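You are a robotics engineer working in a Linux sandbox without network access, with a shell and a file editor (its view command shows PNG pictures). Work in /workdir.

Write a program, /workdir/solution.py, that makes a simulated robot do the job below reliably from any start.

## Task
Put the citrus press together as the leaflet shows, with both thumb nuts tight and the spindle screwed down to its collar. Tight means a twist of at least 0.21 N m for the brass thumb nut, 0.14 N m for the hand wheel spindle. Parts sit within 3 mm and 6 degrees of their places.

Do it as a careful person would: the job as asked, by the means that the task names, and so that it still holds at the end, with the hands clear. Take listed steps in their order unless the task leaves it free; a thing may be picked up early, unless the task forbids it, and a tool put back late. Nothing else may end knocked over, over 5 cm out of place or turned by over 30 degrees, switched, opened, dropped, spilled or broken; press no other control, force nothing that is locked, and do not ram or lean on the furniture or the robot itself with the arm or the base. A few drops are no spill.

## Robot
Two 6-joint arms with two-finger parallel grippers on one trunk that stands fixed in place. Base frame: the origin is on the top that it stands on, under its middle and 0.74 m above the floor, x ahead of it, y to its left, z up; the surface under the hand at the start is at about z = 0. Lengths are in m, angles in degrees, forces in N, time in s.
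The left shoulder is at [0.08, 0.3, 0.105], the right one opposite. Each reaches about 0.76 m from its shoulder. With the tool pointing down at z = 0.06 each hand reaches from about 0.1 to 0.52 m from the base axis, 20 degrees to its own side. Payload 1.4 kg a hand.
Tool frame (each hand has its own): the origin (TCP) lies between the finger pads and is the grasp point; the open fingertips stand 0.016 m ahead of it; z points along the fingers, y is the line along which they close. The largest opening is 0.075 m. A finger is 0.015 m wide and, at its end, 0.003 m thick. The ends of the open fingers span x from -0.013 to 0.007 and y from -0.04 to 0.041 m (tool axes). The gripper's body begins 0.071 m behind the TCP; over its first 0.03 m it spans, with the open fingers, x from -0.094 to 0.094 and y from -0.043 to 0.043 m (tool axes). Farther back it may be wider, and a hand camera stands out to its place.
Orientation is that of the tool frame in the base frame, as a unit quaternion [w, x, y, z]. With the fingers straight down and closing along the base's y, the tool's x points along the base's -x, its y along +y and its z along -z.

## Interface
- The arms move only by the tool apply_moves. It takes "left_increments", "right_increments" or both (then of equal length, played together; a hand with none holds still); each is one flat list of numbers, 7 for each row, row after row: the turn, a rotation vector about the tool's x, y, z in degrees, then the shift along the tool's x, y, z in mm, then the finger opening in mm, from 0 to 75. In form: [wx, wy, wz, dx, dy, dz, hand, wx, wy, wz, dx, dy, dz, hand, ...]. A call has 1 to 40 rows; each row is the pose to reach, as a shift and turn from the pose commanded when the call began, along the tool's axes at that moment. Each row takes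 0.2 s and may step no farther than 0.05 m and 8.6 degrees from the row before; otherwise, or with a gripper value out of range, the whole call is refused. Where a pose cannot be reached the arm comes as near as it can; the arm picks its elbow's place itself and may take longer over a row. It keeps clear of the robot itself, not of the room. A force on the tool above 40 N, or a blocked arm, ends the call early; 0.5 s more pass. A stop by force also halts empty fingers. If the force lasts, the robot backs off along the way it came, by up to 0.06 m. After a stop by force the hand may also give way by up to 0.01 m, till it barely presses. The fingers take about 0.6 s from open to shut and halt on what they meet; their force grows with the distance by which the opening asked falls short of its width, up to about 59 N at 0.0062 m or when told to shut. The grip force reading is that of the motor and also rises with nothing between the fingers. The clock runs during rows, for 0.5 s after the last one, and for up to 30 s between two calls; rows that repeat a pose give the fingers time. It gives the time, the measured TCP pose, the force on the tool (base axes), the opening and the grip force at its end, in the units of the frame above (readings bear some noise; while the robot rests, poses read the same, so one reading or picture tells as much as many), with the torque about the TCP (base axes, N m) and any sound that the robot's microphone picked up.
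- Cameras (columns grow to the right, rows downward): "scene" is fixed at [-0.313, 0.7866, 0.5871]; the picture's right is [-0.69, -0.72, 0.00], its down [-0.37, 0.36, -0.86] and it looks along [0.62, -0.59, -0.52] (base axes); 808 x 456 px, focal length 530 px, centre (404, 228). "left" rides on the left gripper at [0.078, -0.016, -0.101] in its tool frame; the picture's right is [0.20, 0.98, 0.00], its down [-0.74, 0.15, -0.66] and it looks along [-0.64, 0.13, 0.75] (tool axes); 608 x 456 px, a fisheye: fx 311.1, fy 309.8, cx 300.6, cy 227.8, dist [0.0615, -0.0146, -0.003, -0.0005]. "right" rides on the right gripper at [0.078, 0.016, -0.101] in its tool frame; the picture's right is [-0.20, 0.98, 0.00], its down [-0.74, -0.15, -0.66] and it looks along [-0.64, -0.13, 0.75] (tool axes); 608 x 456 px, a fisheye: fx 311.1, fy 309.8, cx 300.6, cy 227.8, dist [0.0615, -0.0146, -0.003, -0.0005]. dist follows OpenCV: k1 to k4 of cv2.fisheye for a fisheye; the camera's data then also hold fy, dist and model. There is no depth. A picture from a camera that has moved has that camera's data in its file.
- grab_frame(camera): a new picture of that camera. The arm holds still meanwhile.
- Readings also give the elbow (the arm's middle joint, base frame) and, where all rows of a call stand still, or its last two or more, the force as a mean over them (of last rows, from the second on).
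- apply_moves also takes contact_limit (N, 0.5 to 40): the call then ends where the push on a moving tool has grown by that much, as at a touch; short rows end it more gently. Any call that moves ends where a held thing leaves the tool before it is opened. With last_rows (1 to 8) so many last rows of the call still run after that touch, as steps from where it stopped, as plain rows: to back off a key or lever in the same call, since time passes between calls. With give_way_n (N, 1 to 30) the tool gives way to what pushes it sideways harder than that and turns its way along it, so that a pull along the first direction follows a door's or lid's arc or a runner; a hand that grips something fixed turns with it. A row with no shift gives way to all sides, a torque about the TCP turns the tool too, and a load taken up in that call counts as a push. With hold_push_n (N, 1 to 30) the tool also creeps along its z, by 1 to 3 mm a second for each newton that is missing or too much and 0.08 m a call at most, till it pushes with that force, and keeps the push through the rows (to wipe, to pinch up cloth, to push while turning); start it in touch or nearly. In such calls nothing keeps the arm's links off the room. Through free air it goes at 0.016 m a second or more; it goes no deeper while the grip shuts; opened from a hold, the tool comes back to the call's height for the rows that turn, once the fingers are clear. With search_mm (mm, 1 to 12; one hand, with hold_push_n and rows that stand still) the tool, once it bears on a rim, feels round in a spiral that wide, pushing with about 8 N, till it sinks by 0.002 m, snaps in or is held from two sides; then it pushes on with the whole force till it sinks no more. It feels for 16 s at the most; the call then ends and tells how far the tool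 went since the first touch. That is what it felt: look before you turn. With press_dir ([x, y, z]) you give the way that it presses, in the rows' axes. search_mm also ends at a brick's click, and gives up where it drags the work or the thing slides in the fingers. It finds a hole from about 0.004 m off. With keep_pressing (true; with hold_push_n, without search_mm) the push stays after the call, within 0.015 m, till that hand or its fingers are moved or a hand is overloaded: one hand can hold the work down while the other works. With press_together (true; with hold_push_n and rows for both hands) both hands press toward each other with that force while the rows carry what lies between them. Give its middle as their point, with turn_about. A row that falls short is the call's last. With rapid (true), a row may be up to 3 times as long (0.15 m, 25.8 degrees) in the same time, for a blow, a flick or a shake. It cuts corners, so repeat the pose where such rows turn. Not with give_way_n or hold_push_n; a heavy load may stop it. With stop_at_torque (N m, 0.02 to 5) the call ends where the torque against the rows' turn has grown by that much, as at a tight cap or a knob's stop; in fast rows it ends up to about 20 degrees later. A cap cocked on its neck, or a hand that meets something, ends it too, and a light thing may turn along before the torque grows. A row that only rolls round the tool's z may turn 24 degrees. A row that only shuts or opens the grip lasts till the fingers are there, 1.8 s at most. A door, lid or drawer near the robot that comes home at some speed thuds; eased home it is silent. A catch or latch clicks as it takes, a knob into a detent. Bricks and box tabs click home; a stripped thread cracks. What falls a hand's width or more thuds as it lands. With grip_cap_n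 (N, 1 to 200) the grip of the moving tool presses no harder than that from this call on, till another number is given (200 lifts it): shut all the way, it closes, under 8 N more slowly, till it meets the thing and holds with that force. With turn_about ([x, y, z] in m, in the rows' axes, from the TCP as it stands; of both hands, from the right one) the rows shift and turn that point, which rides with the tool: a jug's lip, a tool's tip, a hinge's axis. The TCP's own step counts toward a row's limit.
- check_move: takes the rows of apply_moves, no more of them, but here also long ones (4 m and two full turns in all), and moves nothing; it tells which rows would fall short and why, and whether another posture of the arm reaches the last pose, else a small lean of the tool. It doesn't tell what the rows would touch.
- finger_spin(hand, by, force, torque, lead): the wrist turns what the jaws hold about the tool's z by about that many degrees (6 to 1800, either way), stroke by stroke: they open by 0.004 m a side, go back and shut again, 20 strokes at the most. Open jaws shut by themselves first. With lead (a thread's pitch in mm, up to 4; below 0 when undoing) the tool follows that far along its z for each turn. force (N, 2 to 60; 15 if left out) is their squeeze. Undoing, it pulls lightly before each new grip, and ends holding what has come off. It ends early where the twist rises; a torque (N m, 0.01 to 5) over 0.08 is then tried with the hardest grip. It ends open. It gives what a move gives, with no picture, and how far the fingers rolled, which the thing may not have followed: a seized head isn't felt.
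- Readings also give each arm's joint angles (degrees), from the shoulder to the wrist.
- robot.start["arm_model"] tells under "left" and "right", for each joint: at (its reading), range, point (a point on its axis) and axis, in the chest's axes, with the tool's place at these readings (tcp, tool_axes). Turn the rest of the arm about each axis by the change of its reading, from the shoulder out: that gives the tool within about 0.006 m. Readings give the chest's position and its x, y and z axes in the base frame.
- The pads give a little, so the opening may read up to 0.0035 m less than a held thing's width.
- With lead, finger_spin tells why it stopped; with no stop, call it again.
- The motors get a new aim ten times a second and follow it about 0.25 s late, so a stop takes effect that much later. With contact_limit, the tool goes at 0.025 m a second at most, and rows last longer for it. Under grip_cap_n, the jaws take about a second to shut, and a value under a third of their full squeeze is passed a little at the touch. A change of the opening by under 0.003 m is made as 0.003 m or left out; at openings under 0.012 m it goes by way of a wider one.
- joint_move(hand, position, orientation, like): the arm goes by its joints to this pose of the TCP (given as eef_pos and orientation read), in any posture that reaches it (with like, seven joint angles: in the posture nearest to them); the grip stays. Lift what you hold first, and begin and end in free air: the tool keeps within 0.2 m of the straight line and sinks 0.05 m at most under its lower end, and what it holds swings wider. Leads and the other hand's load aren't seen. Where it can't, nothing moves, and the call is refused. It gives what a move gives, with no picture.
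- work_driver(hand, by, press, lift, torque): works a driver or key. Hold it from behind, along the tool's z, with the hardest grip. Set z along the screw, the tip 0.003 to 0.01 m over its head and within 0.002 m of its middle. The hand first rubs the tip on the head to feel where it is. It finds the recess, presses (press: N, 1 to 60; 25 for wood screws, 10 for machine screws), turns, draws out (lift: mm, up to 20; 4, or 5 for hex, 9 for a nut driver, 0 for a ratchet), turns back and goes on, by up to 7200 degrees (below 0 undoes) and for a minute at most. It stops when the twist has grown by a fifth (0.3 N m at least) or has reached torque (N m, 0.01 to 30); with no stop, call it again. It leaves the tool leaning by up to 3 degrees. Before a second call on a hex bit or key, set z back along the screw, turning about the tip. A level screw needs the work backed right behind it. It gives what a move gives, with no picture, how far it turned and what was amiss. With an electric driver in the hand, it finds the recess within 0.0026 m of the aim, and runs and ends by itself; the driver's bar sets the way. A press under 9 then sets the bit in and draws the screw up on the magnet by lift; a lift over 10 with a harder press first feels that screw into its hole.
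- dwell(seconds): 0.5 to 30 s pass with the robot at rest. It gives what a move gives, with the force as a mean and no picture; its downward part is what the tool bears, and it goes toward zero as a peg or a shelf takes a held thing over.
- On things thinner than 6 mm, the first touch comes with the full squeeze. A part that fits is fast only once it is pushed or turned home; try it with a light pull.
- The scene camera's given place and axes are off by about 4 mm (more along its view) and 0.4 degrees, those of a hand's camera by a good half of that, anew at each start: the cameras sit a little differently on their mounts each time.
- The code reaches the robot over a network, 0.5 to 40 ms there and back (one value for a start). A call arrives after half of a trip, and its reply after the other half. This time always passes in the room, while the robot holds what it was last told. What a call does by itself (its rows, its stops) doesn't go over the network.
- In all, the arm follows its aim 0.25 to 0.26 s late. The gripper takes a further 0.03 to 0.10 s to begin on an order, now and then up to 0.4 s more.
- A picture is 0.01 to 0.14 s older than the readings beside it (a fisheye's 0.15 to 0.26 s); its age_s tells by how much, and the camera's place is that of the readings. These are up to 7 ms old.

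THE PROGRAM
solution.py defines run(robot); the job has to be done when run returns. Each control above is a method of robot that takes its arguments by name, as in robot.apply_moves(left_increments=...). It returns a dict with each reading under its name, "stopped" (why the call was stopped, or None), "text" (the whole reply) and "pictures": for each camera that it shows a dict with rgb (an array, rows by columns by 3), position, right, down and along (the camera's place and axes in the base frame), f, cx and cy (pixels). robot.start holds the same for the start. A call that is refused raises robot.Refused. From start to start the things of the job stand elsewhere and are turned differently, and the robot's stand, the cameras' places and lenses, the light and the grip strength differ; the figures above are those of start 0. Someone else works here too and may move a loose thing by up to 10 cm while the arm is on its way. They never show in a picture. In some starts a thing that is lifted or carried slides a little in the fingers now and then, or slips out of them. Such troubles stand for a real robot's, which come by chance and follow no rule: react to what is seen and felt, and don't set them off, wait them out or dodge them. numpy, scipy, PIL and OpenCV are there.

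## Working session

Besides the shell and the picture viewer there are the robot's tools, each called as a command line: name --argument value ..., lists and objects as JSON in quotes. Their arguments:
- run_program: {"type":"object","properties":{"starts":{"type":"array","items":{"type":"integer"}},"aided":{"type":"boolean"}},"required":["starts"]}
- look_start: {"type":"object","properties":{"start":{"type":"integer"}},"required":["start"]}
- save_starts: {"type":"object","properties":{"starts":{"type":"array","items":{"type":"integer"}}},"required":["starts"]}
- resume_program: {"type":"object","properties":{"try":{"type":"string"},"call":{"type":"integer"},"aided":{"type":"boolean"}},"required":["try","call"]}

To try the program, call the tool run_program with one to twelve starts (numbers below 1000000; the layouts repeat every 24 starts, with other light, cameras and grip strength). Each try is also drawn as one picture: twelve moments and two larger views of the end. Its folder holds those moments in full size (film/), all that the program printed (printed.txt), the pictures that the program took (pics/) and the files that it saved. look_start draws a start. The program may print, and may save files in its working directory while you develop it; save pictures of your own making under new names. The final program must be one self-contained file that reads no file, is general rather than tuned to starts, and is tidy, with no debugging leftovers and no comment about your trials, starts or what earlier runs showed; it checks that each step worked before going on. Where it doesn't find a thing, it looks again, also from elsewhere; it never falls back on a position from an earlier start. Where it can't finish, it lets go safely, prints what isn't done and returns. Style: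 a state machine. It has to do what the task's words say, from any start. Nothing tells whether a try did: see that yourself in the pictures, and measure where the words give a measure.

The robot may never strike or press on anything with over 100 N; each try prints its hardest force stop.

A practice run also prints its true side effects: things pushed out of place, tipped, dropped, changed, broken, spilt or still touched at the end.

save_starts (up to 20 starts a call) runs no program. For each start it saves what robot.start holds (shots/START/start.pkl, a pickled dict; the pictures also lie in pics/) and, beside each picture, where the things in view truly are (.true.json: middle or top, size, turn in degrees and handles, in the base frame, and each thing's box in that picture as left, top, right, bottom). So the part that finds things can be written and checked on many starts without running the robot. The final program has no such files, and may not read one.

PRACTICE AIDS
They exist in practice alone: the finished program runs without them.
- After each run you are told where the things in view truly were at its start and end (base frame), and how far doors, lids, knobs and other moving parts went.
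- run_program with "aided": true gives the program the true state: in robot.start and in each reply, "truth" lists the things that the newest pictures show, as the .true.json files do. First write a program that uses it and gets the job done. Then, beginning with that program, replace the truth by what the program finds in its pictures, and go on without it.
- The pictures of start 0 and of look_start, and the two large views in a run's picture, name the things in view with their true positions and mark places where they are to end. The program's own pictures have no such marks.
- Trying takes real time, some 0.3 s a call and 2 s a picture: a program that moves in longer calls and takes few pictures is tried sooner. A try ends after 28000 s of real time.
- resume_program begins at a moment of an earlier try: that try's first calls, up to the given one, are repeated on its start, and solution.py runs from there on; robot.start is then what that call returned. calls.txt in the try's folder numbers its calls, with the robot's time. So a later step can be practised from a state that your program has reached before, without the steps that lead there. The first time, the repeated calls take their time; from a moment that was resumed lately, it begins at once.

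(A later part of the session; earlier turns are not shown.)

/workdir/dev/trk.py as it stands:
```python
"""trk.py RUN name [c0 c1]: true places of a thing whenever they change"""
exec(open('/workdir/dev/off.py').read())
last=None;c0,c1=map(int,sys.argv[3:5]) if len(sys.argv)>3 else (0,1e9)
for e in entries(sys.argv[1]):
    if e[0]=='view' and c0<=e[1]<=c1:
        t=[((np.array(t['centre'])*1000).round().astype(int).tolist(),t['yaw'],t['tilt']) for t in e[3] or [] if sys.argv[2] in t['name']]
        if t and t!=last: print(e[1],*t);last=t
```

run_program --starts '[54,76,56,57,58,60,61,63,64,67,68,69]' --aided true

```text
start 54: the program ran to its end; ended at 268 s after 117 calls; force stops 0; side effects: none; picture: runs/022_start54/film.png
truly, at the start (base frame, m): press base middle [0.317, 0.231, 0.121], turned -104.0 degrees; steel juice cup middle [0.174, 0.331, 0.025], turned -154.0 degrees; yellow pulp sieve middle [0.137, 0.448, 0.013], turned 107.0 degrees; funnel cradle middle [0.33, 0.44, 0.006], turned -90.0 degrees; press funnel middle [0.143, 0.008, 0.022], turned 20.0 degrees; orange reamer cone middle [0.072, -0.097, 0.021], turned -83.0 degrees; press dome middle [0.299, 0.049, 0.029], turned -80.0 degrees; green yoke middle [0.41, 0.471, 0.007], turned -87.0 degrees; long black sleeve middle [0.539, 0.076, 0.055], turned -119.0 degrees; long black sleeve middle [0.514, 0.03, 0.055], turned -119.0 degrees; hand wheel spindle middle [0.328, -0.26, 0.016], turned -60.0 degrees; brass thumb nut middle [0.293, -0.138, 0.008], turned -54.0 degrees; brass thumb nut middle [0.491, 0.163, 0.008], turned -151.0 degrees; leaflet middle [0.564, 0.422, 0.133], turned -93.0 degrees; beech peg board middle [0.509, 0.022, 0.025], turned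 -119.0 degrees
truly, at the end (base frame, m): press base middle [0.317, 0.231, 0.121], turned -104.0 degrees; steel juice cup middle [0.139, 0.27, 0.025], turned -149.0 degrees; yellow pulp sieve middle [0.137, 0.448, 0.013], turned 107.0 degrees; funnel cradle middle [0.33, 0.44, 0.006], turned -90.0 degrees; press funnel middle [0.143, 0.008, 0.022], turned 20.0 degrees; orange reamer cone middle [0.072, -0.097, 0.021], turned -83.0 degrees; press dome middle [0.299, 0.049, 0.029], turned -80.0 degrees; green yoke middle [0.41, 0.471, 0.007], turned -87.0 degrees; long black sleeve middle [0.539, 0.076, 0.055], turned -119.0 degrees; long black sleeve middle [0.514, 0.03, 0.055], turned -119.0 degrees; hand wheel spindle middle [0.328, -0.26, 0.016], turned -60.0 degrees; brass thumb nut middle [0.293, -0.138, 0.008], turned -54.0 degrees; brass thumb nut middle [0.491, 0.163, 0.008], turned -151.0 degrees
Looking again for the cup.
Looking again for the cup.
Looking again for the cup.
Looking again for the cup.
Looking again for the cup.
Looking again for the cup.
Looking again for the cup.
Looking again for the cup.
Not done: cup, sieve, cradle, funnel, cone, dome, sleeve, sleeve, yoke, nut, nut, spindle
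time 268 cpu 40 left ['cup', 'sieve']

start 76: the program ran to its end; ended at 1792 s after 621 calls; force stops 0; side effects: none; picture: runs/022_start76/film.png
truly, at the start (base frame, m): press base middle [0.428, 0.25, 0.121], turned 168.0 degrees; steel juice cup middle [0.37, 0.088, 0.025], turned 137.0 degrees; yellow pulp sieve middle [0.488, 0.486, 0.013], turned 64.0 degrees; funnel cradle middle [0.601, 0.391, 0.006], turned -130.0 degrees; press funnel middle [0.193, 0.034, 0.022], turned 139.0 degrees; orange reamer cone middle [0.53, 0.006, 0.021], turned 26.0 degrees; press dome middle [0.056, -0.109, 0.029], turned 132.0 degrees; green yoke middle [0.677, 0.263, 0.007], turned -151.0 degrees; long black sleeve middle [0.341, -0.035, 0.055], turned -125.0 degrees; long black sleeve middle [0.311, -0.077, 0.055], turned -125.0 degrees; hand wheel spindle middle [0.355, -0.157, 0.016], turned -84.0 degrees; brass thumb nut middle [0.075, 0.157, 0.008], turned -73.0 degrees; brass thumb nut middle [0.297, 0.146, 0.008], turned 9.0 degrees; beech peg board middle [0.305, -0.085, 0.025], turned -125.0 degrees
truly, at the end (base frame, m): press base middle [0.428, 0.25, 0.121], turned 167.0 degrees; steel juice cup middle [0.428, 0.25, 0.043], turned -41.0 degrees; yellow pulp sieve middle [0.427, 0.25, 0.067], turned 13.0 degrees; funnel cradle middle [0.429, 0.251, 0.118], turned 167.0 degrees; press funnel middle [0.429, 0.251, 0.118], turned -143.0 degrees; orange reamer cone middle [0.428, 0.251, 0.147], turned 118.0 degrees; press dome middle [0.429, 0.251, 0.159], turned -69.0 degrees; green yoke middle [0.427, 0.251, 0.221], turned 167.0 degrees; long black sleeve middle [0.358, 0.266, 0.169], turned -27.0 degrees; long black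 sleeve middle [0.499, 0.234, 0.169], turned -42.0 degrees; hand wheel spindle middle [0.427, 0.251, 0.229], turned -178.0 degrees; brass thumb nut middle [0.498, 0.235, 0.236], turned 115.0 degrees; brass thumb nut middle [0.358, 0.266, 0.236], turned -11.0 degrees
The press is put together.
time 1792 cpu 119 left []

start 56: the program ran to its end; ended at 463 s after 171 calls; force stops 0; side effects: none; picture: runs/022_start56/film.png
truly, at the start (base frame, m): press base middle [0.372, 0.182, 0.121], turned -90.0 degrees; steel juice cup middle [0.27, 0.344, 0.025], turned -161.0 degrees; yellow pulp sieve middle [0.223, 0.12, 0.013], turned -11.0 degrees; funnel cradle middle [0.096, 0.498, 0.006], turned -5.0 degrees; press funnel middle [0.23, 0.229, 0.022], turned -123.0 degrees; orange reamer cone middle [0.243, -0.113, 0.021], turned 74.0 degrees; press dome middle [0.356, -0.257, 0.029], turned -106.0 degrees; green yoke middle [0.387, 0.492, 0.007], turned -82.0 degrees; long black sleeve middle [0.457, 0.029, 0.055], turned -94.0 degrees; long black sleeve middle [0.453, -0.023, 0.055], turned -94.0 degrees; hand wheel spindle middle [0.515, -0.017, 0.015], turned -174.0 degrees; brass thumb nut middle [0.179, 0.023, 0.008], turned -18.0 degrees; leaflet middle [0.561, 0.502, 0.133], turned -88.0 degrees; beech peg board middle [0.452, -0.032, 0.025], turned -94.0 degrees
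truly, at the end (base frame, m): press base middle [0.372, 0.182, 0.121], turned -90.0 degrees; steel juice cup middle [0.317, 0.399, 0.027], turned 162.0 degrees; yellow pulp sieve middle [0.223, 0.12, 0.013], turned -11.0 degrees; funnel cradle middle [0.096, 0.498, 0.006], turned -5.0 degrees; press funnel middle [0.23, 0.229, 0.022], turned -123.0 degrees; orange reamer cone middle [0.243, -0.113, 0.021], turned 74.0 degrees; press dome middle [0.356, -0.257, 0.029], turned -106.0 degrees; green yoke middle [0.387, 0.492, 0.007], turned -82.0 degrees; long black sleeve middle [0.457, 0.029, 0.055], turned -94.0 degrees; long black sleeve middle [0.453, -0.023, 0.055], turned -94.0 degrees; hand wheel spindle middle [0.515, -0.017, 0.015], turned -174.0 degrees; brass thumb nut middle [0.179, 0.023, 0.008], turned -18.0 degrees
grasp: the left arm was stopped (stopped in row 11 (left hand): the held thing left the tool; the commanded pose is now the measured one)
Looking again for the cup.
reach: there is no room for the hand at the cup
Looking again for the cup.
Looking again for the cup.
grasp: the fingers have not closed on the cup as they should
grasp: the fingers have not closed on the cup as they should
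Looking again for the cup.
Not done: cup, sieve, cradle, funnel, cone, dome, sleeve, sleeve, yoke, nut, nut, spindle
time 463 cpu 75 left ['cup', 'sieve']

start 57: the program ran to its end; ended at 1975 s after 709 calls; force stops 0; side effects: none; picture: runs/022_start57/film.png
truly, at the start (base frame, m): press base middle [0.35, 0.085, 0.121], turned -133.0 degrees; steel juice cup middle [0.432, -0.054, 0.025], turned 139.0 degrees; yellow pulp sieve middle [0.236, 0.185, 0.013], turned -132.0 degrees; funnel cradle middle [0.284, 0.405, 0.006], turned 37.0 degrees; press funnel middle [0.142, 0.112, 0.022], turned -57.0 degrees; orange reamer cone middle [0.194, 0.017, 0.021], turned 121.0 degrees; press dome middle [0.11, -0.117, 0.029], turned 124.0 degrees; green yoke middle [0.546, 0.255, 0.007], turned -149.0 degrees; long black sleeve middle [0.387, -0.171, 0.055], turned -163.0 degrees; long black sleeve middle [0.337, -0.186, 0.055], turned -163.0 degrees; hand wheel spindle middle [0.206, -0.214, 0.016], turned -94.0 degrees; brass thumb nut middle [-0.113, -0.091, 0.008], turned -31.0 degrees; brass thumb nut middle [0.296, 0.23, 0.008], turned -61.0 degrees; beech peg board middle [0.327, -0.188, 0.025], turned -163.0 degrees; leaflet middle [0.767, 0.161, 0.133], turned -130.0 degrees
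truly, at the end (base frame, m): press base middle [0.35, 0.085, 0.121], turned -134.0 degrees; steel juice cup middle [0.35, 0.085, 0.043], turned -56.0 degrees; yellow pulp sieve middle [0.35, 0.084, 0.067], turned -139.0 degrees; funnel cradle middle [0.35, 0.085, 0.118], turned 47.0 degrees; press funnel middle [0.349, 0.084, 0.118], turned -55.0 degrees; press dome middle [0.348, 0.085, 0.159], turned -177.0 degrees; green yoke middle [0.35, 0.085, 0.221], turned -134.0 degrees; long black sleeve middle [0.399, 0.137, 0.169], turned -119.0 degrees; long black sleeve middle [0.3, 0.032, 0.169], turned -177.0 degrees; hand wheel spindle middle [0.35, 0.085, 0.229], turned 82.0 degrees; brass thumb nut middle [0.399, 0.137, 0.236], turned 150.0 degrees; brass thumb nut middle [0.299, 0.032, 0.236], turned -50.0 degrees
deliver: the funnel is not in the hand
Looking again for the funnel.
deliver: the nut is not in the hand
Looking again for the nut.
Looking again for the nut.
Looking again for the nut.
Looking again for the nut.
Looking again for the spindle.
The press is put together.
time 1974 cpu 178 left []

start 58: the program ran to its end; ended at 641 s after 285 calls; force stops 0; side effects: none; picture: runs/022_start58/film.png
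truly, at the start (base frame, m): press base middle [0.344, -0.13, 0.121], turned 74.0 degrees; steel juice cup middle [0.13, -0.037, 0.025], turned 138.0 degrees; yellow pulp sieve middle [0.159, 0.135, 0.013], turned -31.0 degrees; funnel cradle middle [0.344, 0.173, 0.006], turned -83.0 degrees; press funnel middle [0.126, -0.42, 0.022], turned 63.0 degrees; orange reamer cone middle [0.421, -0.51, 0.021], turned 150.0 degrees; press dome middle [0.245, -0.521, 0.029], turned 122.0 degrees; green yoke middle [0.429, 0.104, 0.007], turned -88.0 degrees; long black sleeve middle [0.414, -0.298, 0.055], turned -106.0 degrees; long black sleeve middle [0.4, -0.348, 0.055], turned -106.0 degrees; hand wheel spindle middle [0.477, -0.277, 0.016], turned -136.0 degrees; brass thumb nut middle [0.295, -0.301, 0.008], turned 163.0 degrees; brass thumb nut middle [0.217, -0.349, 0.008], turned 115.0 degrees; beech peg board middle [0.397, -0.358, 0.025], turned -106.0 degrees; leaflet middle [0.579, 0.132, 0.133], turned -95.0 degrees; gold top knob middle [0.42, 0.545, 0.022], turned 90.0 degrees
truly, at the end (base frame, m): press base middle [0.344, -0.13, 0.121], turned 74.0 degrees; steel juice cup middle [0.344, -0.13, 0.043], turned 152.0 degrees; yellow pulp sieve middle [0.344, -0.13, 0.067], turned -92.0 degrees; funnel cradle middle [0.343, -0.13, 0.118], turned -106.0 degrees; press funnel middle [0.344, -0.129, 0.118], turned -160.0 degrees; orange reamer cone middle [0.345, -0.128, 0.148], turned -159.0 degrees; press dome middle [0.215, -0.389, 0.024], turned -177.0 degrees; green yoke middle [0.429, 0.104, 0.007], turned -88.0 degrees; long black sleeve middle [0.414, -0.298, 0.055], turned -106.0 degrees; long black sleeve middle [0.4, -0.348, 0.055], turned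 -106.0 degrees; hand wheel spindle middle [0.477, -0.277, 0.016], turned -136.0 degrees; brass thumb nut middle [0.295, -0.301, 0.008], turned 163.0 degrees; brass thumb nut middle [0.214, -0.34, 0.008], turned 122.0 degrees; blue tasting glass middle [0.23, 0.575, 0.033], turned 90.0 degrees; green tasting glass middle [0.23, 0.67, 0.033], turned 90.0 degrees
deliver: the sieve is not in the hand
Looking again for the sieve.
deliver: the dome is not in the hand
Looking again for the dome.
Looking again for the dome.
Looking again for the dome.
Looking again for the dome.
Looking again for the dome.
Looking again for the dome.
Looking again for the dome.
Not done: dome, sleeve, sleeve, yoke, nut, nut, spindle
time 641 cpu 107 left ['dome', 'sleeve']

start 60: the program ran to its end; ended at 744 s after 332 calls; force stops 0; side effects: none; picture: runs/022_start60/film.png
truly, at the start (base frame, m): press base middle [0.367, 0.198, 0.121], turned -5.0 degrees; steel juice cup middle [0.15, 0.412, 0.025], turned -147.0 degrees; yellow pulp sieve middle [0.133, 0.509, 0.013], turned -104.0 degrees; funnel cradle middle [0.33, 0.564, 0.006], turned -74.0 degrees; press funnel middle [0.167, -0.02, 0.022], turned 143.0 degrees; orange reamer cone middle [0.327, -0.003, 0.021], turned -88.0 degrees; press dome middle [0.432, -0.151, 0.029], turned 42.0 degrees; green yoke middle [0.449, 0.498, 0.007], turned -87.0 degrees; long black sleeve middle [0.425, 0.089, 0.055], turned -89.0 degrees; long black sleeve middle [0.427, 0.037, 0.055], turned -89.0 degrees; hand wheel spindle middle [0.218, -0.139, 0.016], turned 87.0 degrees; brass thumb nut middle [0.322, 0.425, 0.008], turned -66.0 degrees; brass thumb nut middle [0.251, 0.342, 0.008], turned -119.0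 degrees; beech peg board middle [0.427, 0.027, 0.025], turned -89.0 degrees; leaflet middle [0.589, 0.556, 0.133], turned -89.0 degrees
truly, at the end (base frame, m): press base middle [0.367, 0.198, 0.121], turned -5.0 degrees; steel juice cup middle [0.366, 0.199, 0.043], turned -17.0 degrees; yellow pulp sieve middle [0.367, 0.199, 0.067], turned 40.0 degrees; funnel cradle middle [0.366, 0.197, 0.118], turned 175.0 degrees; press funnel middle [0.367, 0.198, 0.118], turned 162.0 degrees; press dome middle [0.367, 0.197, 0.159], turned 167.0 degrees; green yoke middle [0.449, 0.498, 0.007], turned -87.0 degrees; long black sleeve middle [0.295, 0.204, 0.169], turned -140.0 degrees; long black sleeve middle [0.652, 0.054, 0.009], turned -72.0 degrees; hand wheel spindle middle [0.218, -0.139, 0.016], turned 87.0 degrees; brass thumb nut middle [0.322, 0.425, 0.008], turned -66.0 degrees; brass thumb nut middle [0.251, 0.342, 0.008], turned -119.0 degrees
deliver: the cone is not in the hand
Looking again for the cone.
Looking again for the dome.
deliver: the sleeve is not in the hand
Looking again for the sleeve.
Looking again for the sleeve.
Looking again for the sleeve.
Looking again for the sleeve.
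Looking again for the sleeve.
Looking again for the sleeve.
Looking again for the sleeve.
Looking again for the sleeve.
Looking again for the sleeve.
Not done: sleeve, yoke, nut, nut, spindle
time 744 cpu 83 left ['sleeve', 'yoke']

start 61: the program ran to its end; ended at 550 s after 224 calls; force stops 0; side effects: none; picture: runs/022_start61/film.png
truly, at the start (base frame, m): press base middle [0.27, 0.122, 0.121], turned -91.0 degrees; steel juice cup middle [0.264, 0.296, 0.025], turned 30.0 degrees; yellow pulp sieve middle [0.168, 0.388, 0.013], turned 4.0 degrees; funnel cradle middle [0.277, 0.499, 0.006], turned -94.0 degrees; press funnel middle [0.248, -0.096, 0.022], turned -163.0 degrees; press dome middle [0.345, -0.259, 0.029], turned -106.0 degrees; green yoke middle [0.375, 0.452, 0.007], turned 90.0 degrees; long black sleeve middle [0.425, -0.01, 0.055], turned -67.0 degrees; long black sleeve middle [0.445, -0.058, 0.055], turned -67.0 degrees; hand wheel spindle middle [0.13, 0.047, 0.016], turned 127.0 degrees; brass thumb nut middle [0.396, 0.094, 0.008], turned -158.0 degrees; brass thumb nut middle [0.248, -0.303, 0.008], turned -48.0 degrees; leaflet middle [0.546, 0.431, 0.133], turned -90.0 degrees; beech peg board middle [0.449, -0.067, 0.025], turned -67.0 degrees
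truly, at the end (base frame, m): press base middle [0.27, 0.122, 0.121], turned -91.0 degrees; steel juice cup middle [0.269, 0.122, 0.043], turned -98.0 degrees; yellow pulp sieve middle [0.268, 0.123, 0.067], turned 19.0 degrees; funnel cradle middle [0.27, 0.121, 0.118], turned -91.0 degrees; press funnel middle [0.227, -0.168, 0.022], turned 132.0 degrees; orange reamer cone middle [0.034, -0.117, 0.021], turned -149.0 degrees; press dome middle [0.345, -0.259, 0.029], turned -106.0 degrees; green yoke middle [0.375, 0.452, 0.007], turned 90.0 degrees; long black sleeve middle [0.425, -0.01, 0.055], turned -67.0 degrees; long black sleeve middle [0.445, -0.058, 0.055], turned -67.0 degrees; hand wheel spindle middle [0.13, 0.047, 0.016], turned 127.0 degrees; brass thumb nut middle [0.396, 0.094, 0.008], turned -158.0 degrees
deliver: the cradle is not in the hand
Looking again for the cradle.
deliver: the funnel is not in the hand
Looking again for the funnel.
check: the funnel does not sit as it should
choose: no hand can take the funnel out again
choose: no hand can take the funnel out again
choose: no hand can take the funnel out again
choose: no hand can take the funnel out again
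choose: no hand can take the funnel out again
Not done: funnel, cone, dome, sleeve, sleeve, yoke, nut, nut, spindle
time 550 cpu 77 left ['funnel', 'cone']

start 63: the program ran to its end; ended at 608 s after 235 calls; force stops 0; side effects: none; picture: runs/022_start63/film.png
truly, at the start (base frame, m): press base middle [0.41, 0.134, 0.121], turned 79.0 degrees; steel juice cup middle [0.327, 0.319, 0.025], turned 12.0 degrees; yellow pulp sieve middle [0.276, 0.219, 0.013], turned 87.0 degrees; funnel cradle middle [0.182, 0.446, 0.006], turned -110.0 degrees; press funnel middle [0.175, 0.146, 0.022], turned 11.0 degrees; orange reamer cone middle [0.182, 0.048, 0.021], turned -172.0 degrees; press dome middle [0.132, -0.183, 0.029], turned 134.0 degrees; green yoke middle [0.411, 0.504, 0.007], turned 101.0 degrees; long black sleeve middle [0.376, -0.065, 0.055], turned -64.0 degrees; long black sleeve middle [0.399, -0.112, 0.055], turned -64.0 degrees; hand wheel spindle middle [0.451, -0.217, 0.016], turned -86.0 degrees; brass thumb nut middle [0.258, 0.119, 0.008], turned -72.0 degrees; brass thumb nut middle [0.257, -0.219, 0.008], turned -174.0 degrees; beech peg board middle [0.404, -0.121, 0.025], turned -64.0 degrees; leaflet middle [0.589, 0.47, 0.133], turned -90.0 degrees
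truly, at the end (base frame, m): press base middle [0.41, 0.134, 0.121], turned 79.0 degrees; steel juice cup middle [0.411, 0.134, 0.043], turned 46.0 degrees; yellow pulp sieve middle [0.412, 0.134, 0.067], turned 121.0 degrees; funnel cradle middle [0.411, 0.133, 0.118], turned 79.0 degrees; press funnel middle [0.41, 0.134, 0.118], turned -47.0 degrees; orange reamer cone middle [0.41, 0.133, 0.148], turned -34.0 degrees; press dome middle [0.192, -0.212, 0.024], turned 81.0 degrees; green yoke middle [0.411, 0.504, 0.007], turned 101.0 degrees; long black sleeve middle [0.376, -0.065, 0.055], turned -64.0 degrees; long black sleeve middle [0.399, -0.112, 0.055], turned -64.0 degrees; hand wheel spindle middle [0.451, -0.217, 0.016], turned -86.0 degrees; brass thumb nut middle [0.258, -0.219, 0.008], turned -174.0 degrees
deliver: the dome is not in the hand
Looking again for the dome.
Looking again for the dome.
Looking again for the dome.
Looking again for the dome.
Looking again for the dome.
Looking again for the dome.
Looking again for the dome.
Not done: dome, sleeve, sleeve, yoke, nut, nut, spindle
time 608 cpu 143 left ['dome', 'sleeve']

start 64: the program ran to its end; ended at 621 s after 295 calls; force stops 0; side effects: none; picture: runs/022_start64/film.png
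truly, at the start (base frame, m): press base middle [0.372, 0.021, 0.121], turned 6.0 degrees; steel juice cup middle [0.292, 0.231, 0.025], turned -84.0 degrees; yellow pulp sieve middle [0.181, 0.264, 0.013], turned -138.0 degrees; funnel cradle middle [0.315, 0.376, 0.006], turned -114.0 degrees; press funnel middle [0.144, 0.009, 0.022], turned 76.0 degrees; orange reamer cone middle [0.44, -0.404, 0.021], turned -118.0 degrees; press dome middle [0.174, -0.244, 0.029], turned -95.0 degrees; green yoke middle [0.433, 0.281, 0.007], turned 85.0 degrees; long black sleeve middle [0.347, -0.162, 0.055], turned -90.0 degrees; long black sleeve middle [0.348, -0.214, 0.055], turned -90.0 degrees; hand wheel spindle middle [0.398, -0.168, 0.021], turned 170.0 degrees; brass thumb nut middle [0.23, -0.037, 0.008], turned -20.0 degrees; brass thumb nut middle [0.505, -0.079, 0.008], turned -178.0 degrees; beech peg board middle [0.348, -0.224, 0.025], turned -90.0 degrees; leaflet middle [0.577, 0.365, 0.133], turned -90.0 degrees
truly, at the end (base frame, m): press base middle [0.372, 0.021, 0.121], turned 6.0 degrees; steel juice cup middle [0.371, 0.021, 0.043], turned -154.0 degrees; yellow pulp sieve middle [0.372, 0.021, 0.067], turned 115.0 degrees; funnel cradle middle [0.371, 0.02, 0.118], turned -174.0 degrees; press funnel middle [0.371, 0.018, 0.118], turned 166.0 degrees; press dome middle [0.371, 0.018, 0.159], turned -74.0 degrees; green yoke middle [0.433, 0.281, 0.007], turned 85.0 degrees; long black sleeve middle [0.443, 0.028, 0.169], turned -82.0 degrees; long black sleeve middle [0.341, -0.251, 0.057], turned -63.0 degrees; hand wheel spindle middle [0.397, -0.17, 0.021], turned -159.0 degrees; brass thumb nut middle [0.23, -0.037, 0.008], turned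 -20.0 degrees; brass thumb nut middle [0.505, -0.079, 0.008], turned -178.0 degrees
deliver: the sleeve is not in the hand
Looking again for the sleeve.
Looking again for the sleeve.
reach: there is no room for the hand at the sleeve
reach: the right hand finds no way there for the sleeve
reach: the right hand finds no way there for the sleeve
reach: the right hand finds no way there for the sleeve
reach: the right hand finds no way there for the sleeve
reach: the right hand finds no way there for the sleeve
reach: the right hand finds no way there for the sleeve
The right arm finds no free way to draw in.
Not done: sleeve, yoke, nut, nut, spindle
time 621 cpu 81 left ['sleeve', 'yoke']

start 67: the program ran to its end; ended at 404 s after 201 calls; force stops 0; side effects: none; picture: runs/022_start67/film.png
truly, at the start (base frame, m): press base middle [0.392, -0.045, 0.121], turned -164.0 degrees; yellow pulp sieve middle [0.206, 0.091, 0.013], turned -112.0 degrees; funnel cradle middle [0.32, 0.284, 0.006], turned -93.0 degrees; press funnel middle [0.168, -0.057, 0.022], turned -2.0 degrees; orange reamer cone middle [0.14, -0.166, 0.021], turned 8.0 degrees; press dome middle [0.318, -0.209, 0.029], turned -71.0 degrees; green yoke middle [0.401, 0.204, 0.007], turned -91.0 degrees; long black sleeve middle [0.408, -0.235, 0.055], turned -93.0 degrees; long black sleeve middle [0.405, -0.287, 0.055], turned -93.0 degrees; hand wheel spindle middle [0.212, -0.309, 0.016], turned 174.0 degrees; brass thumb nut middle [0.228, -0.142, 0.008], turned 8.0 degrees; brass thumb nut middle [0.506, -0.165, 0.008], turned -38.0 degrees; beech peg board middle [0.405, -0.297, 0.025], turned -93.0 degrees; leaflet middle [0.553, 0.286, 0.133], turned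 -85.0 degrees; gold top knob middle [0.42, 0.645, 0.022], turned 90.0 degrees; green tasting glass middle [0.33, 0.675, 0.033], turned 90.0 degrees
truly, at the end (base frame, m): press base middle [0.392, -0.045, 0.121], turned -164.0 degrees; steel juice cup middle [0.392, -0.047, 0.043], turned 129.0 degrees; yellow pulp sieve middle [0.392, -0.046, 0.067], turned -6.0 degrees; funnel cradle middle [0.392, -0.045, 0.118], turned -164.0 degrees; press funnel middle [0.392, -0.046, 0.118], turned 18.0 degrees; orange reamer cone middle [0.096, -0.149, 0.021], turned 16.0 degrees; press dome middle [0.318, -0.209, 0.029], turned -71.0 degrees; green yoke middle [0.401, 0.204, 0.007], turned -91.0 degrees; long black sleeve middle [0.408, -0.235, 0.055], turned -93.0 degrees; long black sleeve middle [0.405, -0.287, 0.055], turned -93.0 degrees; hand wheel spindle middle [0.212, -0.309, 0.016], turned 174.0 degrees; brass thumb nut middle [0.228, -0.142, 0.008], turned 8.0 degrees; beech peg board middle [0.405, -0.297, 0.025], turned -93.0 degrees
deliver: the cup is not in the hand
Looking again for the cup.
deliver: the cone is not in the hand
recover: the right arm cannot reach there
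recover: the right arm cannot reach there
recover: the right arm cannot reach there
recover: the right arm cannot reach there
recover: the right arm cannot reach there
recover: the right arm cannot reach there
recover: the right arm cannot reach there
recover: the right arm cannot reach there
recover: the right arm cannot reach there
recover: the right arm cannot reach there
recover: the right arm cannot reach there
recover: the right arm cannot reach there
recover: the right arm cannot reach there
recover: the right arm cannot reach there
recover: the right arm cannot reach there
Not done: cone, dome, sleeve, sleeve, yoke, nut, nut, spindle
time 404 cpu 44 left ['cone', 'dome']

start 68: the program ran to its end; ended at 413 s after 168 calls; force stops 0; side effects: none; picture: runs/022_start68/film.png
truly, at the start (base frame, m): press base middle [0.315, 0.271, 0.121], turned -90.0 degrees; steel juice cup middle [0.293, 0.553, 0.025], turned 171.0 degrees; yellow pulp sieve middle [0.16, 0.27, 0.013], turned 11.0 degrees; funnel cradle middle [0.074, 0.508, 0.006], turned -13.0 degrees; press funnel middle [0.14, 0.124, 0.022], turned -175.0 degrees; orange reamer cone middle [0.36, -0.176, 0.021], turned 28.0 degrees; press dome middle [0.354, -0.081, 0.029], turned -87.0 degrees; green yoke middle [0.44, 0.458, 0.007], turned 85.0 degrees; long black sleeve middle [0.497, 0.166, 0.055], turned -109.0 degrees; long black sleeve middle [0.48, 0.117, 0.055], turned -109.0 degrees; hand wheel spindle middle [0.335, 0.063, 0.016], turned -81.0 degrees; brass thumb nut middle [0.234, 0.02, 0.008], turned 0.0 degrees; brass thumb nut middle [0.439, 0.286, 0.008], turned -71.0 degrees; beech peg board middle [0.476, 0.107, 0.025], turned -109.0 degrees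; leaflet middle [0.596, 0.565, 0.133], turned -89.0 degrees
truly, at the end (base frame, m): press base middle [0.315, 0.271, 0.121], turned -90.0 degrees; steel juice cup middle [0.314, 0.271, 0.043], turned 126.0 degrees; yellow pulp sieve middle [0.315, 0.271, 0.067], turned -18.0 degrees; funnel cradle middle [0.315, 0.271, 0.118], turned -89.0 degrees; press funnel middle [0.078, 0.163, 0.022], turned -81.0 degrees; orange reamer cone middle [0.36, -0.176, 0.021], turned 28.0 degrees; press dome middle [0.354, -0.081, 0.029], turned -87.0 degrees; green yoke middle [0.44, 0.458, 0.007], turned 85.0 degrees; long black sleeve middle [0.497, 0.166, 0.055], turned -109.0 degrees; long black sleeve middle [0.48, 0.117, 0.055], turned -109.0 degrees; hand wheel spindle middle [0.335, 0.063, 0.016], turned -81.0 degrees; brass thumb nut middle [0.234, 0.02, 0.008], turned 0.0 degrees; brass thumb nut middle [0.439, 0.286, 0.008], turned -71.0 degrees
deliver: the funnel is not in the hand
Looking again for the funnel.
check: the funnel does not sit as it should
grasp: the fingers have not closed on the funnel as they should
choose: no hand can take the funnel out again
choose: no hand can take the funnel out again
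choose: no hand can take the funnel out again
choose: no hand can take the funnel out again
Not done: funnel, cone, dome, sleeve, sleeve, yoke, nut, nut, spindle
time 412 cpu 51 left ['funnel', 'cone']

start 69: the program ran to its end; ended at 1746 s after 643 calls; force stops 0; side effects: none; picture: runs/022_start69/film.png
truly, at the start (base frame, m): press base middle [0.283, 0.064, 0.121], turned 93.0 degrees; steel juice cup middle [0.405, 0.038, 0.025], turned -66.0 degrees; yellow pulp sieve middle [0.14, 0.173, 0.013], turned -10.0 degrees; funnel cradle middle [0.224, 0.384, 0.006], turned 41.0 degrees; press funnel middle [0.374, -0.303, 0.022], turned -141.0 degrees; orange reamer cone middle [0.255, -0.335, 0.021], turned -138.0 degrees; press dome middle [0.253, -0.456, 0.029], turned -113.0 degrees; green yoke middle [0.404, 0.239, 0.007], turned 80.0 degrees; long black sleeve middle [0.551, -0.134, 0.055], turned -111.0 degrees; long black sleeve middle [0.532, -0.183, 0.055], turned -111.0 degrees; hand wheel spindle middle [0.344, -0.199, 0.016], turned -14.0 degrees; brass thumb nut middle [0.43, -0.425, 0.008], turned -167.0 degrees; brass thumb nut middle [0.259, -0.088, 0.008], turned -15.0 degrees; beech peg board middle [0.529, -0.192, 0.025], turned -111.0 degrees; leaflet middle [0.585, 0.329, 0.133], turned -91.0 degrees; gold top knob middle [0.42, 0.645, 0.022], turned 90.0 degrees
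truly, at the end (base frame, m): press base middle [0.282, 0.064, 0.121], turned 93.0 degrees; steel juice cup middle [0.282, 0.065, 0.043], turned -138.0 degrees; yellow pulp sieve middle [0.283, 0.064, 0.067], turned -31.0 degrees; funnel cradle middle [0.283, 0.064, 0.118], turned -87.0 degrees; press funnel middle [0.282, 0.064, 0.118], turned -39.0 degrees; orange reamer cone middle [0.283, 0.065, 0.147], turned -112.0 degrees; press dome middle [0.283, 0.065, 0.159], turned -4.0 degrees; green yoke middle [0.282, 0.065, 0.221], turned 93.0 degrees; long black sleeve middle [0.286, -0.008, 0.169], turned -62.0 degrees; long black sleeve middle [0.278, 0.135, 0.169], turned -43.0 degrees; hand wheel spindle middle [0.282, 0.065, 0.229], turned 149.0 degrees; brass thumb nut middle [0.286, -0.008, 0.236], turned -30.0 degrees; brass thumb nut middle [0.279, 0.136, 0.236], turned -29.0 degrees
deliver: the sieve is not in the hand
Looking again for the sieve.
deliver: the dome is not in the hand
Looking again for the dome.
deliver: the nut is not in the hand
Looking again for the nut.
The press is put together.
time 1746 cpu 90 left []
```

```bash
cd /workdir; for x in 54:cup 56:cup 57:funnel 57:nut 58:sieve 58:dome 60:cone 60:sleeve 61:cradle 61:funnel 63:dome 64:sleeve 67:cup 67:cone 68:funnel 69:dome 69:nut; do s=${x%:*}; p=${x#*:}; echo "== $x $(grep "TEST DROP $p" runs/022_start$s/dbg.txt)"; python3 dev/trk.py 022_start$s $p | head -9 | tr '\n' ';' | cut -c1-520; echo; done
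```

```text
== 54:cup 
7 ([174, 331, 25], -154.0, 0);64 ([139, 270, 25], -149.0, 0);

== 56:cup 
7 ([270, 344, 25], -161.0, 0);112 ([322, 399, 27], 152.0, 86);147 ([318, 401, 27], 157.0, 86);156 ([317, 399, 27], 162.0, 87);

== 57:funnel [150 332s] TEST DROP funnel [129.36 138.32 103.58] tilt 52.65056578064
7 ([284, 405, 6], 37.0, 0) ([142, 112, 22], -57.0, 0);111 ([288, 405, 79], 41.0, 0) ([142, 112, 22], -57.0, 0);116 ([350, 84, 253], 46.0, 1) ([142, 112, 22], -57.0, 0);120 ([349, 83, 253], 46.0, 1) ([142, 112, 22], -57.0, 0);126 ([350, 84, 253], 47.0, 1) ([142, 112, 22], -57.0, 0);138 ([349, 84, 118], 47.0, 0) ([142, 112, 22], -57.0, 0);156 ([349, 84, 118], 47.0, 0) ([152, 199, 22], 15.0, 0);170 ([349, 84, 118], 47.0, 0) ([151, 200, 91], 20.0, 1);173 ([349, 84, 118], 47.0, 0) ([350, 84, 149], -55.0, 0);

== 57:nut [324 684s] TEST DROP nut [301.8  237.05  85.09] tilt 37.1846702677832
7 ([-113, -91, 8], -31.0, 0) ([296, 230, 8], -61.0, 0);330 ([-113, -91, 8], -31.0, 0) ([254, 383, 8], 117.0, 180);344 ([-112, -93, 79], -31.0, 0) ([254, 383, 8], 117.0, 180);351 ([394, -97, 8], 158.0, 0) ([254, 383, 8], 117.0, 180);358 ([394, -95, 73], 158.0, 1) ([254, 383, 8], 117.0, 180);362 ([402, 136, 260], -172.0, 1) ([254, 383, 8], 117.0, 180);365 ([399, 138, 256], -172.0, 0) ([254, 383, 8], 117.0, 180);375 ([399, 137, 243], 91.0, 0) ([254, 383, 8], 117.0, 180);392 ([399, 137, 241], -95.0, 0) ([254, 383, 8], 

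== 58:sieve [109 262s] TEST DROP sieve [163.24 162.41  99.63] tilt 49.01681382118436
7 ([159, 135, 13], -31.0, 0);115 ([167, 172, 13], -31.0, 0);129 ([166, 170, 83], -31.0, 0);132 ([344, -131, 90], -92.0, 0);136 ([344, -130, 70], -92.0, 0);139 ([344, -130, 67], -92.0, 0);

== 58:dome [238 507s] TEST DROP dome [ 242.51 -495.61   86.91] tilt 24.462959844351495
7 ([245, -521, 29], 122.0, 0);244 ([215, -389, 24], -177.0, 123);

== 60:cone [155 347s] TEST DROP cone [319.79   9.93  80.51] tilt 17.122540966352776
7 ([327, -3, 21], -88.0, 0);161 ([325, 5, 21], -88.0, 0);174 ([325, 6, 90], -88.0, 0);178 ([366, 198, 168], -78.0, 1);187 ([366, 198, 148], -78.0, 0);

== 60:sleeve [247 541s] TEST DROP sleeve [458.39  46.64 107.03] tilt 44.31609512232006
7 ([425, 89, 55], -89.0, 0) ([427, 37, 55], -89.0, 0);253 ([425, 90, 55], -88.0, 0) ([652, 54, 9], -72.0, 90);264 ([424, 90, 126], -89.0, 0) ([652, 54, 9], -72.0, 90);268 ([294, 206, 292], -139.0, 0) ([652, 54, 9], -72.0, 90);273 ([295, 204, 294], -140.0, 1) ([652, 54, 9], -72.0, 90);281 ([295, 204, 169], -140.0, 0) ([652, 54, 9], -72.0, 90);

== 61:cradle [113 255s] TEST DROP cradle [286.86 485.36  89.65] tilt 53.886406883446014
7 ([277, 499, 6], -94.0, 0);119 ([307, 450, 6], -95.0, 0);134 ([305, 448, 78], -94.0, 0);138 ([269, 121, 253], -91.0, 0);150 ([270, 121, 118], -91.0, 0);

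== 61:funnel [162 350s] TEST DROP funnel [261.28 -64.44  98.78] tilt 39.388662797158055
7 ([277, 499, 6], -94.0, 0) ([248, -96, 22], -163.0, 0);119 ([307, 450, 6], -95.0, 0) ([248, -96, 22], -163.0, 0);134 ([305, 448, 78], -94.0, 0) ([248, -96, 22], -163.0, 0);138 ([269, 121, 253], -91.0, 0) ([248, -96, 22], -163.0, 0);150 ([270, 121, 118], -91.0, 0) ([248, -96, 22], -163.0, 0);168 ([270, 121, 118], -91.0, 0) ([227, -168, 22], 132.0, 180);

== 63:dome [187 414s] TEST DROP dome [ 108.12 -221.35  112.95] tilt 54.6642138304359
7 ([132, -183, 29], 134.0, 0);193 ([192, -212, 24], 81.0, 124);

== 64:sleeve [226 449s] TEST DROP sleeve [ 355.33 -218.52   75.34] tilt 8.860383359143771
7 ([347, -162, 55], -90.0, 0) ([348, -214, 55], -90.0, 0);218 ([348, -162, 55], -90.0, 0) ([348, -214, 55], -90.0, 0);232 ([349, -161, 55], -87.0, 0) ([341, -251, 57], -63.0, 57);247 ([349, -161, 127], -87.0, 0) ([341, -251, 57], -63.0, 57);251 ([441, 29, 293], -81.0, 1) ([341, -251, 57], -63.0, 57);264 ([443, 28, 169], -82.0, 0) ([341, -251, 57], -63.0, 57);

== 67:cup [69 165s] TEST DROP cup [182.24 215.87  99.37] tilt 36.742333488656726
7 ([205, 195, 25], 32.0, 0);75 ([205, 264, 25], 98.0, 0);87 ([205, 265, 97], 98.0, 0);90 ([393, -48, 53], 131.0, 3);92 ([394, -49, 47], 131.0, 1);99 ([391, -46, 43], 131.0, 0);116 ([392, -47, 43], 129.0, 0);

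== 67:cone [184 380s] TEST DROP cone [ 116.28 -165.21   90.88] tilt 53.81595563919257
7 ([140, -166, 21], 8.0, 0);

== 68:funnel [134 307s] TEST DROP funnel [161.3  103.76  98.11] tilt 44.52751990964531
7 ([74, 508, 6], -13.0, 0) ([140, 124, 22], -175.0, 0);104 ([71, 512, 76], -6.0, 0) ([140, 124, 22], -175.0, 0);108 ([314, 271, 253], -91.0, 1) ([140, 124, 22], -175.0, 0);115 ([315, 272, 253], -90.0, 0) ([140, 124, 22], -175.0, 0);124 ([314, 271, 118], -90.0, 0) ([140, 124, 22], -175.0, 0);140 ([314, 271, 118], -90.0, 0) ([78, 163, 22], -81.0, 180);

== 69:dome [209 434s] TEST DROP dome [ 226.5  -454.87   97.33] tilt 39.83355710267791
7 ([253, -456, 29], -113.0, 0);215 ([181, -456, 29], -112.0, 0);228 ([181, -456, 101], -112.0, 0);231 ([284, 64, 197], -4.0, 1);234 ([284, 63, 203], -4.0, 0);239 ([281, 64, 162], -4.0, 1);243 ([283, 64, 159], -4.0, 0);440 ([283, 65, 159], -4.0, 0);510 ([283, 64, 159], -4.0, 0);

== 69:nut [339 677s] TEST DROP nut [260.34 -86.02  81.67] tilt 32.33877712204625
7 ([430, -425, 8], -167.0, 0) ([259, -88, 8], -15.0, 0);345 ([430, -425, 8], -167.0, 0) ([244, -89, 8], -14.0, 0);358 ([430, -425, 8], -167.0, 0) ([245, -88, 83], -13.0, 0);362 ([430, -425, 8], -167.0, 0) ([277, 136, 255], 12.0, 1);372 ([430, -425, 8], -167.0, 0) ([279, 136, 243], -78.0, 0);390 ([430, -425, 8], -167.0, 0) ([279, 136, 241], 127.0, 0);403 ([430, -425, 8], -167.0, 0) ([279, 136, 240], -33.0, 0);414 ([430, -425, 8], -167.0, 0) ([279, 136, 238], 172.0, 0);425 ([430, -425, 8], -167.0, 0) ([279, 136, 236]
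```

```bash
cd /workdir; ls; wc -l src/*.py; ls runs | tail -30; cat dev/t_drop.py
```

```text
__pycache__
build.sh
dev
pics
runs
shots
solution.py
src
src_v10
src_v11
src_v5
src_v6
src_v7
src_v8
src_v9
start0
    30 src/00_head.py
   231 src/10_geometry.py
   150 src/20_parts.py
   225 src/30_arm.py
   232 src/40_vision.py
   351 src/50_scene.py
   371 src/60_planner.py
   174 src/70_rig.py
    68 src/80_lookout.py
   634 src/90_job.py
  2466 total
019_start43
019_start44
019_start45
019_start46
019_start47
019_start59
020_start59
021_start48
021_start49
021_start50
021_start51
021_start53
021_start54
021_start55
021_start62
021_start65
021_start66
021_start83
022_start54
022_start56
022_start57
022_start58
022_start60
022_start61
022_start63
022_start64
022_start67
022_start68
022_start69
022_start76
_BASES = {0: [307, 29], 1: [434, 142], 2: [246, 7], 3: [324, -65], 4: [428, 250], 5: [486, 36], 6: [317, 231], 7: [311, 98], 8: [372, 182], 9: [350, 85], 10: [344, -130], 11: [239, 181], 12: [367, 198], 13: [270, 122], 14: [321, 262], 15: [410, 134], 16: [372, 21], 17: [470, 178], 18: [225, 169], 19: [392, -45], 20: [315, 271], 21: [283, 64], 22: [237, 174], 23: [317, 191]}
DROPS = {6: ['nut'], 8: ['cup', 'sleeve'], 9: ['funnel', 'nut'], 10: ['sieve', 'dome', 'spindle'], 12: ['cone', 'sleeve'], 13: ['cradle', 'funnel', 'yoke'],
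         15: ['dome', 'nut'], 16: ['sleeve', 'nut'], 19: ['cup', 'cone', 'spindle'], 20: ['funnel', 'sleeve'], 21: ['sieve', 'dome', 'nut']}
CAP[0] = 2150
_deliver = Job.deliver
_rng = np.random.default_rng(5)
def deliver(self):
    b = ([t['centre'] for t in _R[0].start.get('truth', []) if t['name'] == 'press base'] + [self.scene.base.pose[:3, 3] / 1000])[0]
    lay = min(_BASES, key=lambda s: np.hypot(_BASES[s][0] - 1000 * b[0], _BASES[s][1] - 1000 * b[1]))
    e, todo = self.errand, DROPS.get(lay, [])
    if e.thing.name in todo:
        todo.remove(e.thing.name); arm = e.arm
        a = np.random.default_rng(lay * 7 + len(todo)).uniform(15, 55)
        for tool in [shift(z=10) @ arm.tool() @ turn(Y, s * k * a) for k in (1, .6, 0) for s in (1, -1)]:
            q = arm.solve(tool)
            if arm.leeway(q) > 2 and self.planner.clearance(arm, q, arm.opening, load_balls(e.thing, e.thing.pose))[0] > 10:
                self.rig.slide(arm, [tool], 10); break
        dbg('TEST DROP', e.thing.name, e.thing.world()[:3, 3], 'tilt', angle_between(e.thing.world()[:3, Z], np.eye(3)[Z]))
        self.rig.play(arm, [arm.aim] * 6, e.width + 10); self.rig.play(arm, [arm.aim] * 3, 0)
    return _deliver(self)
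Job.deliver = deliver
```

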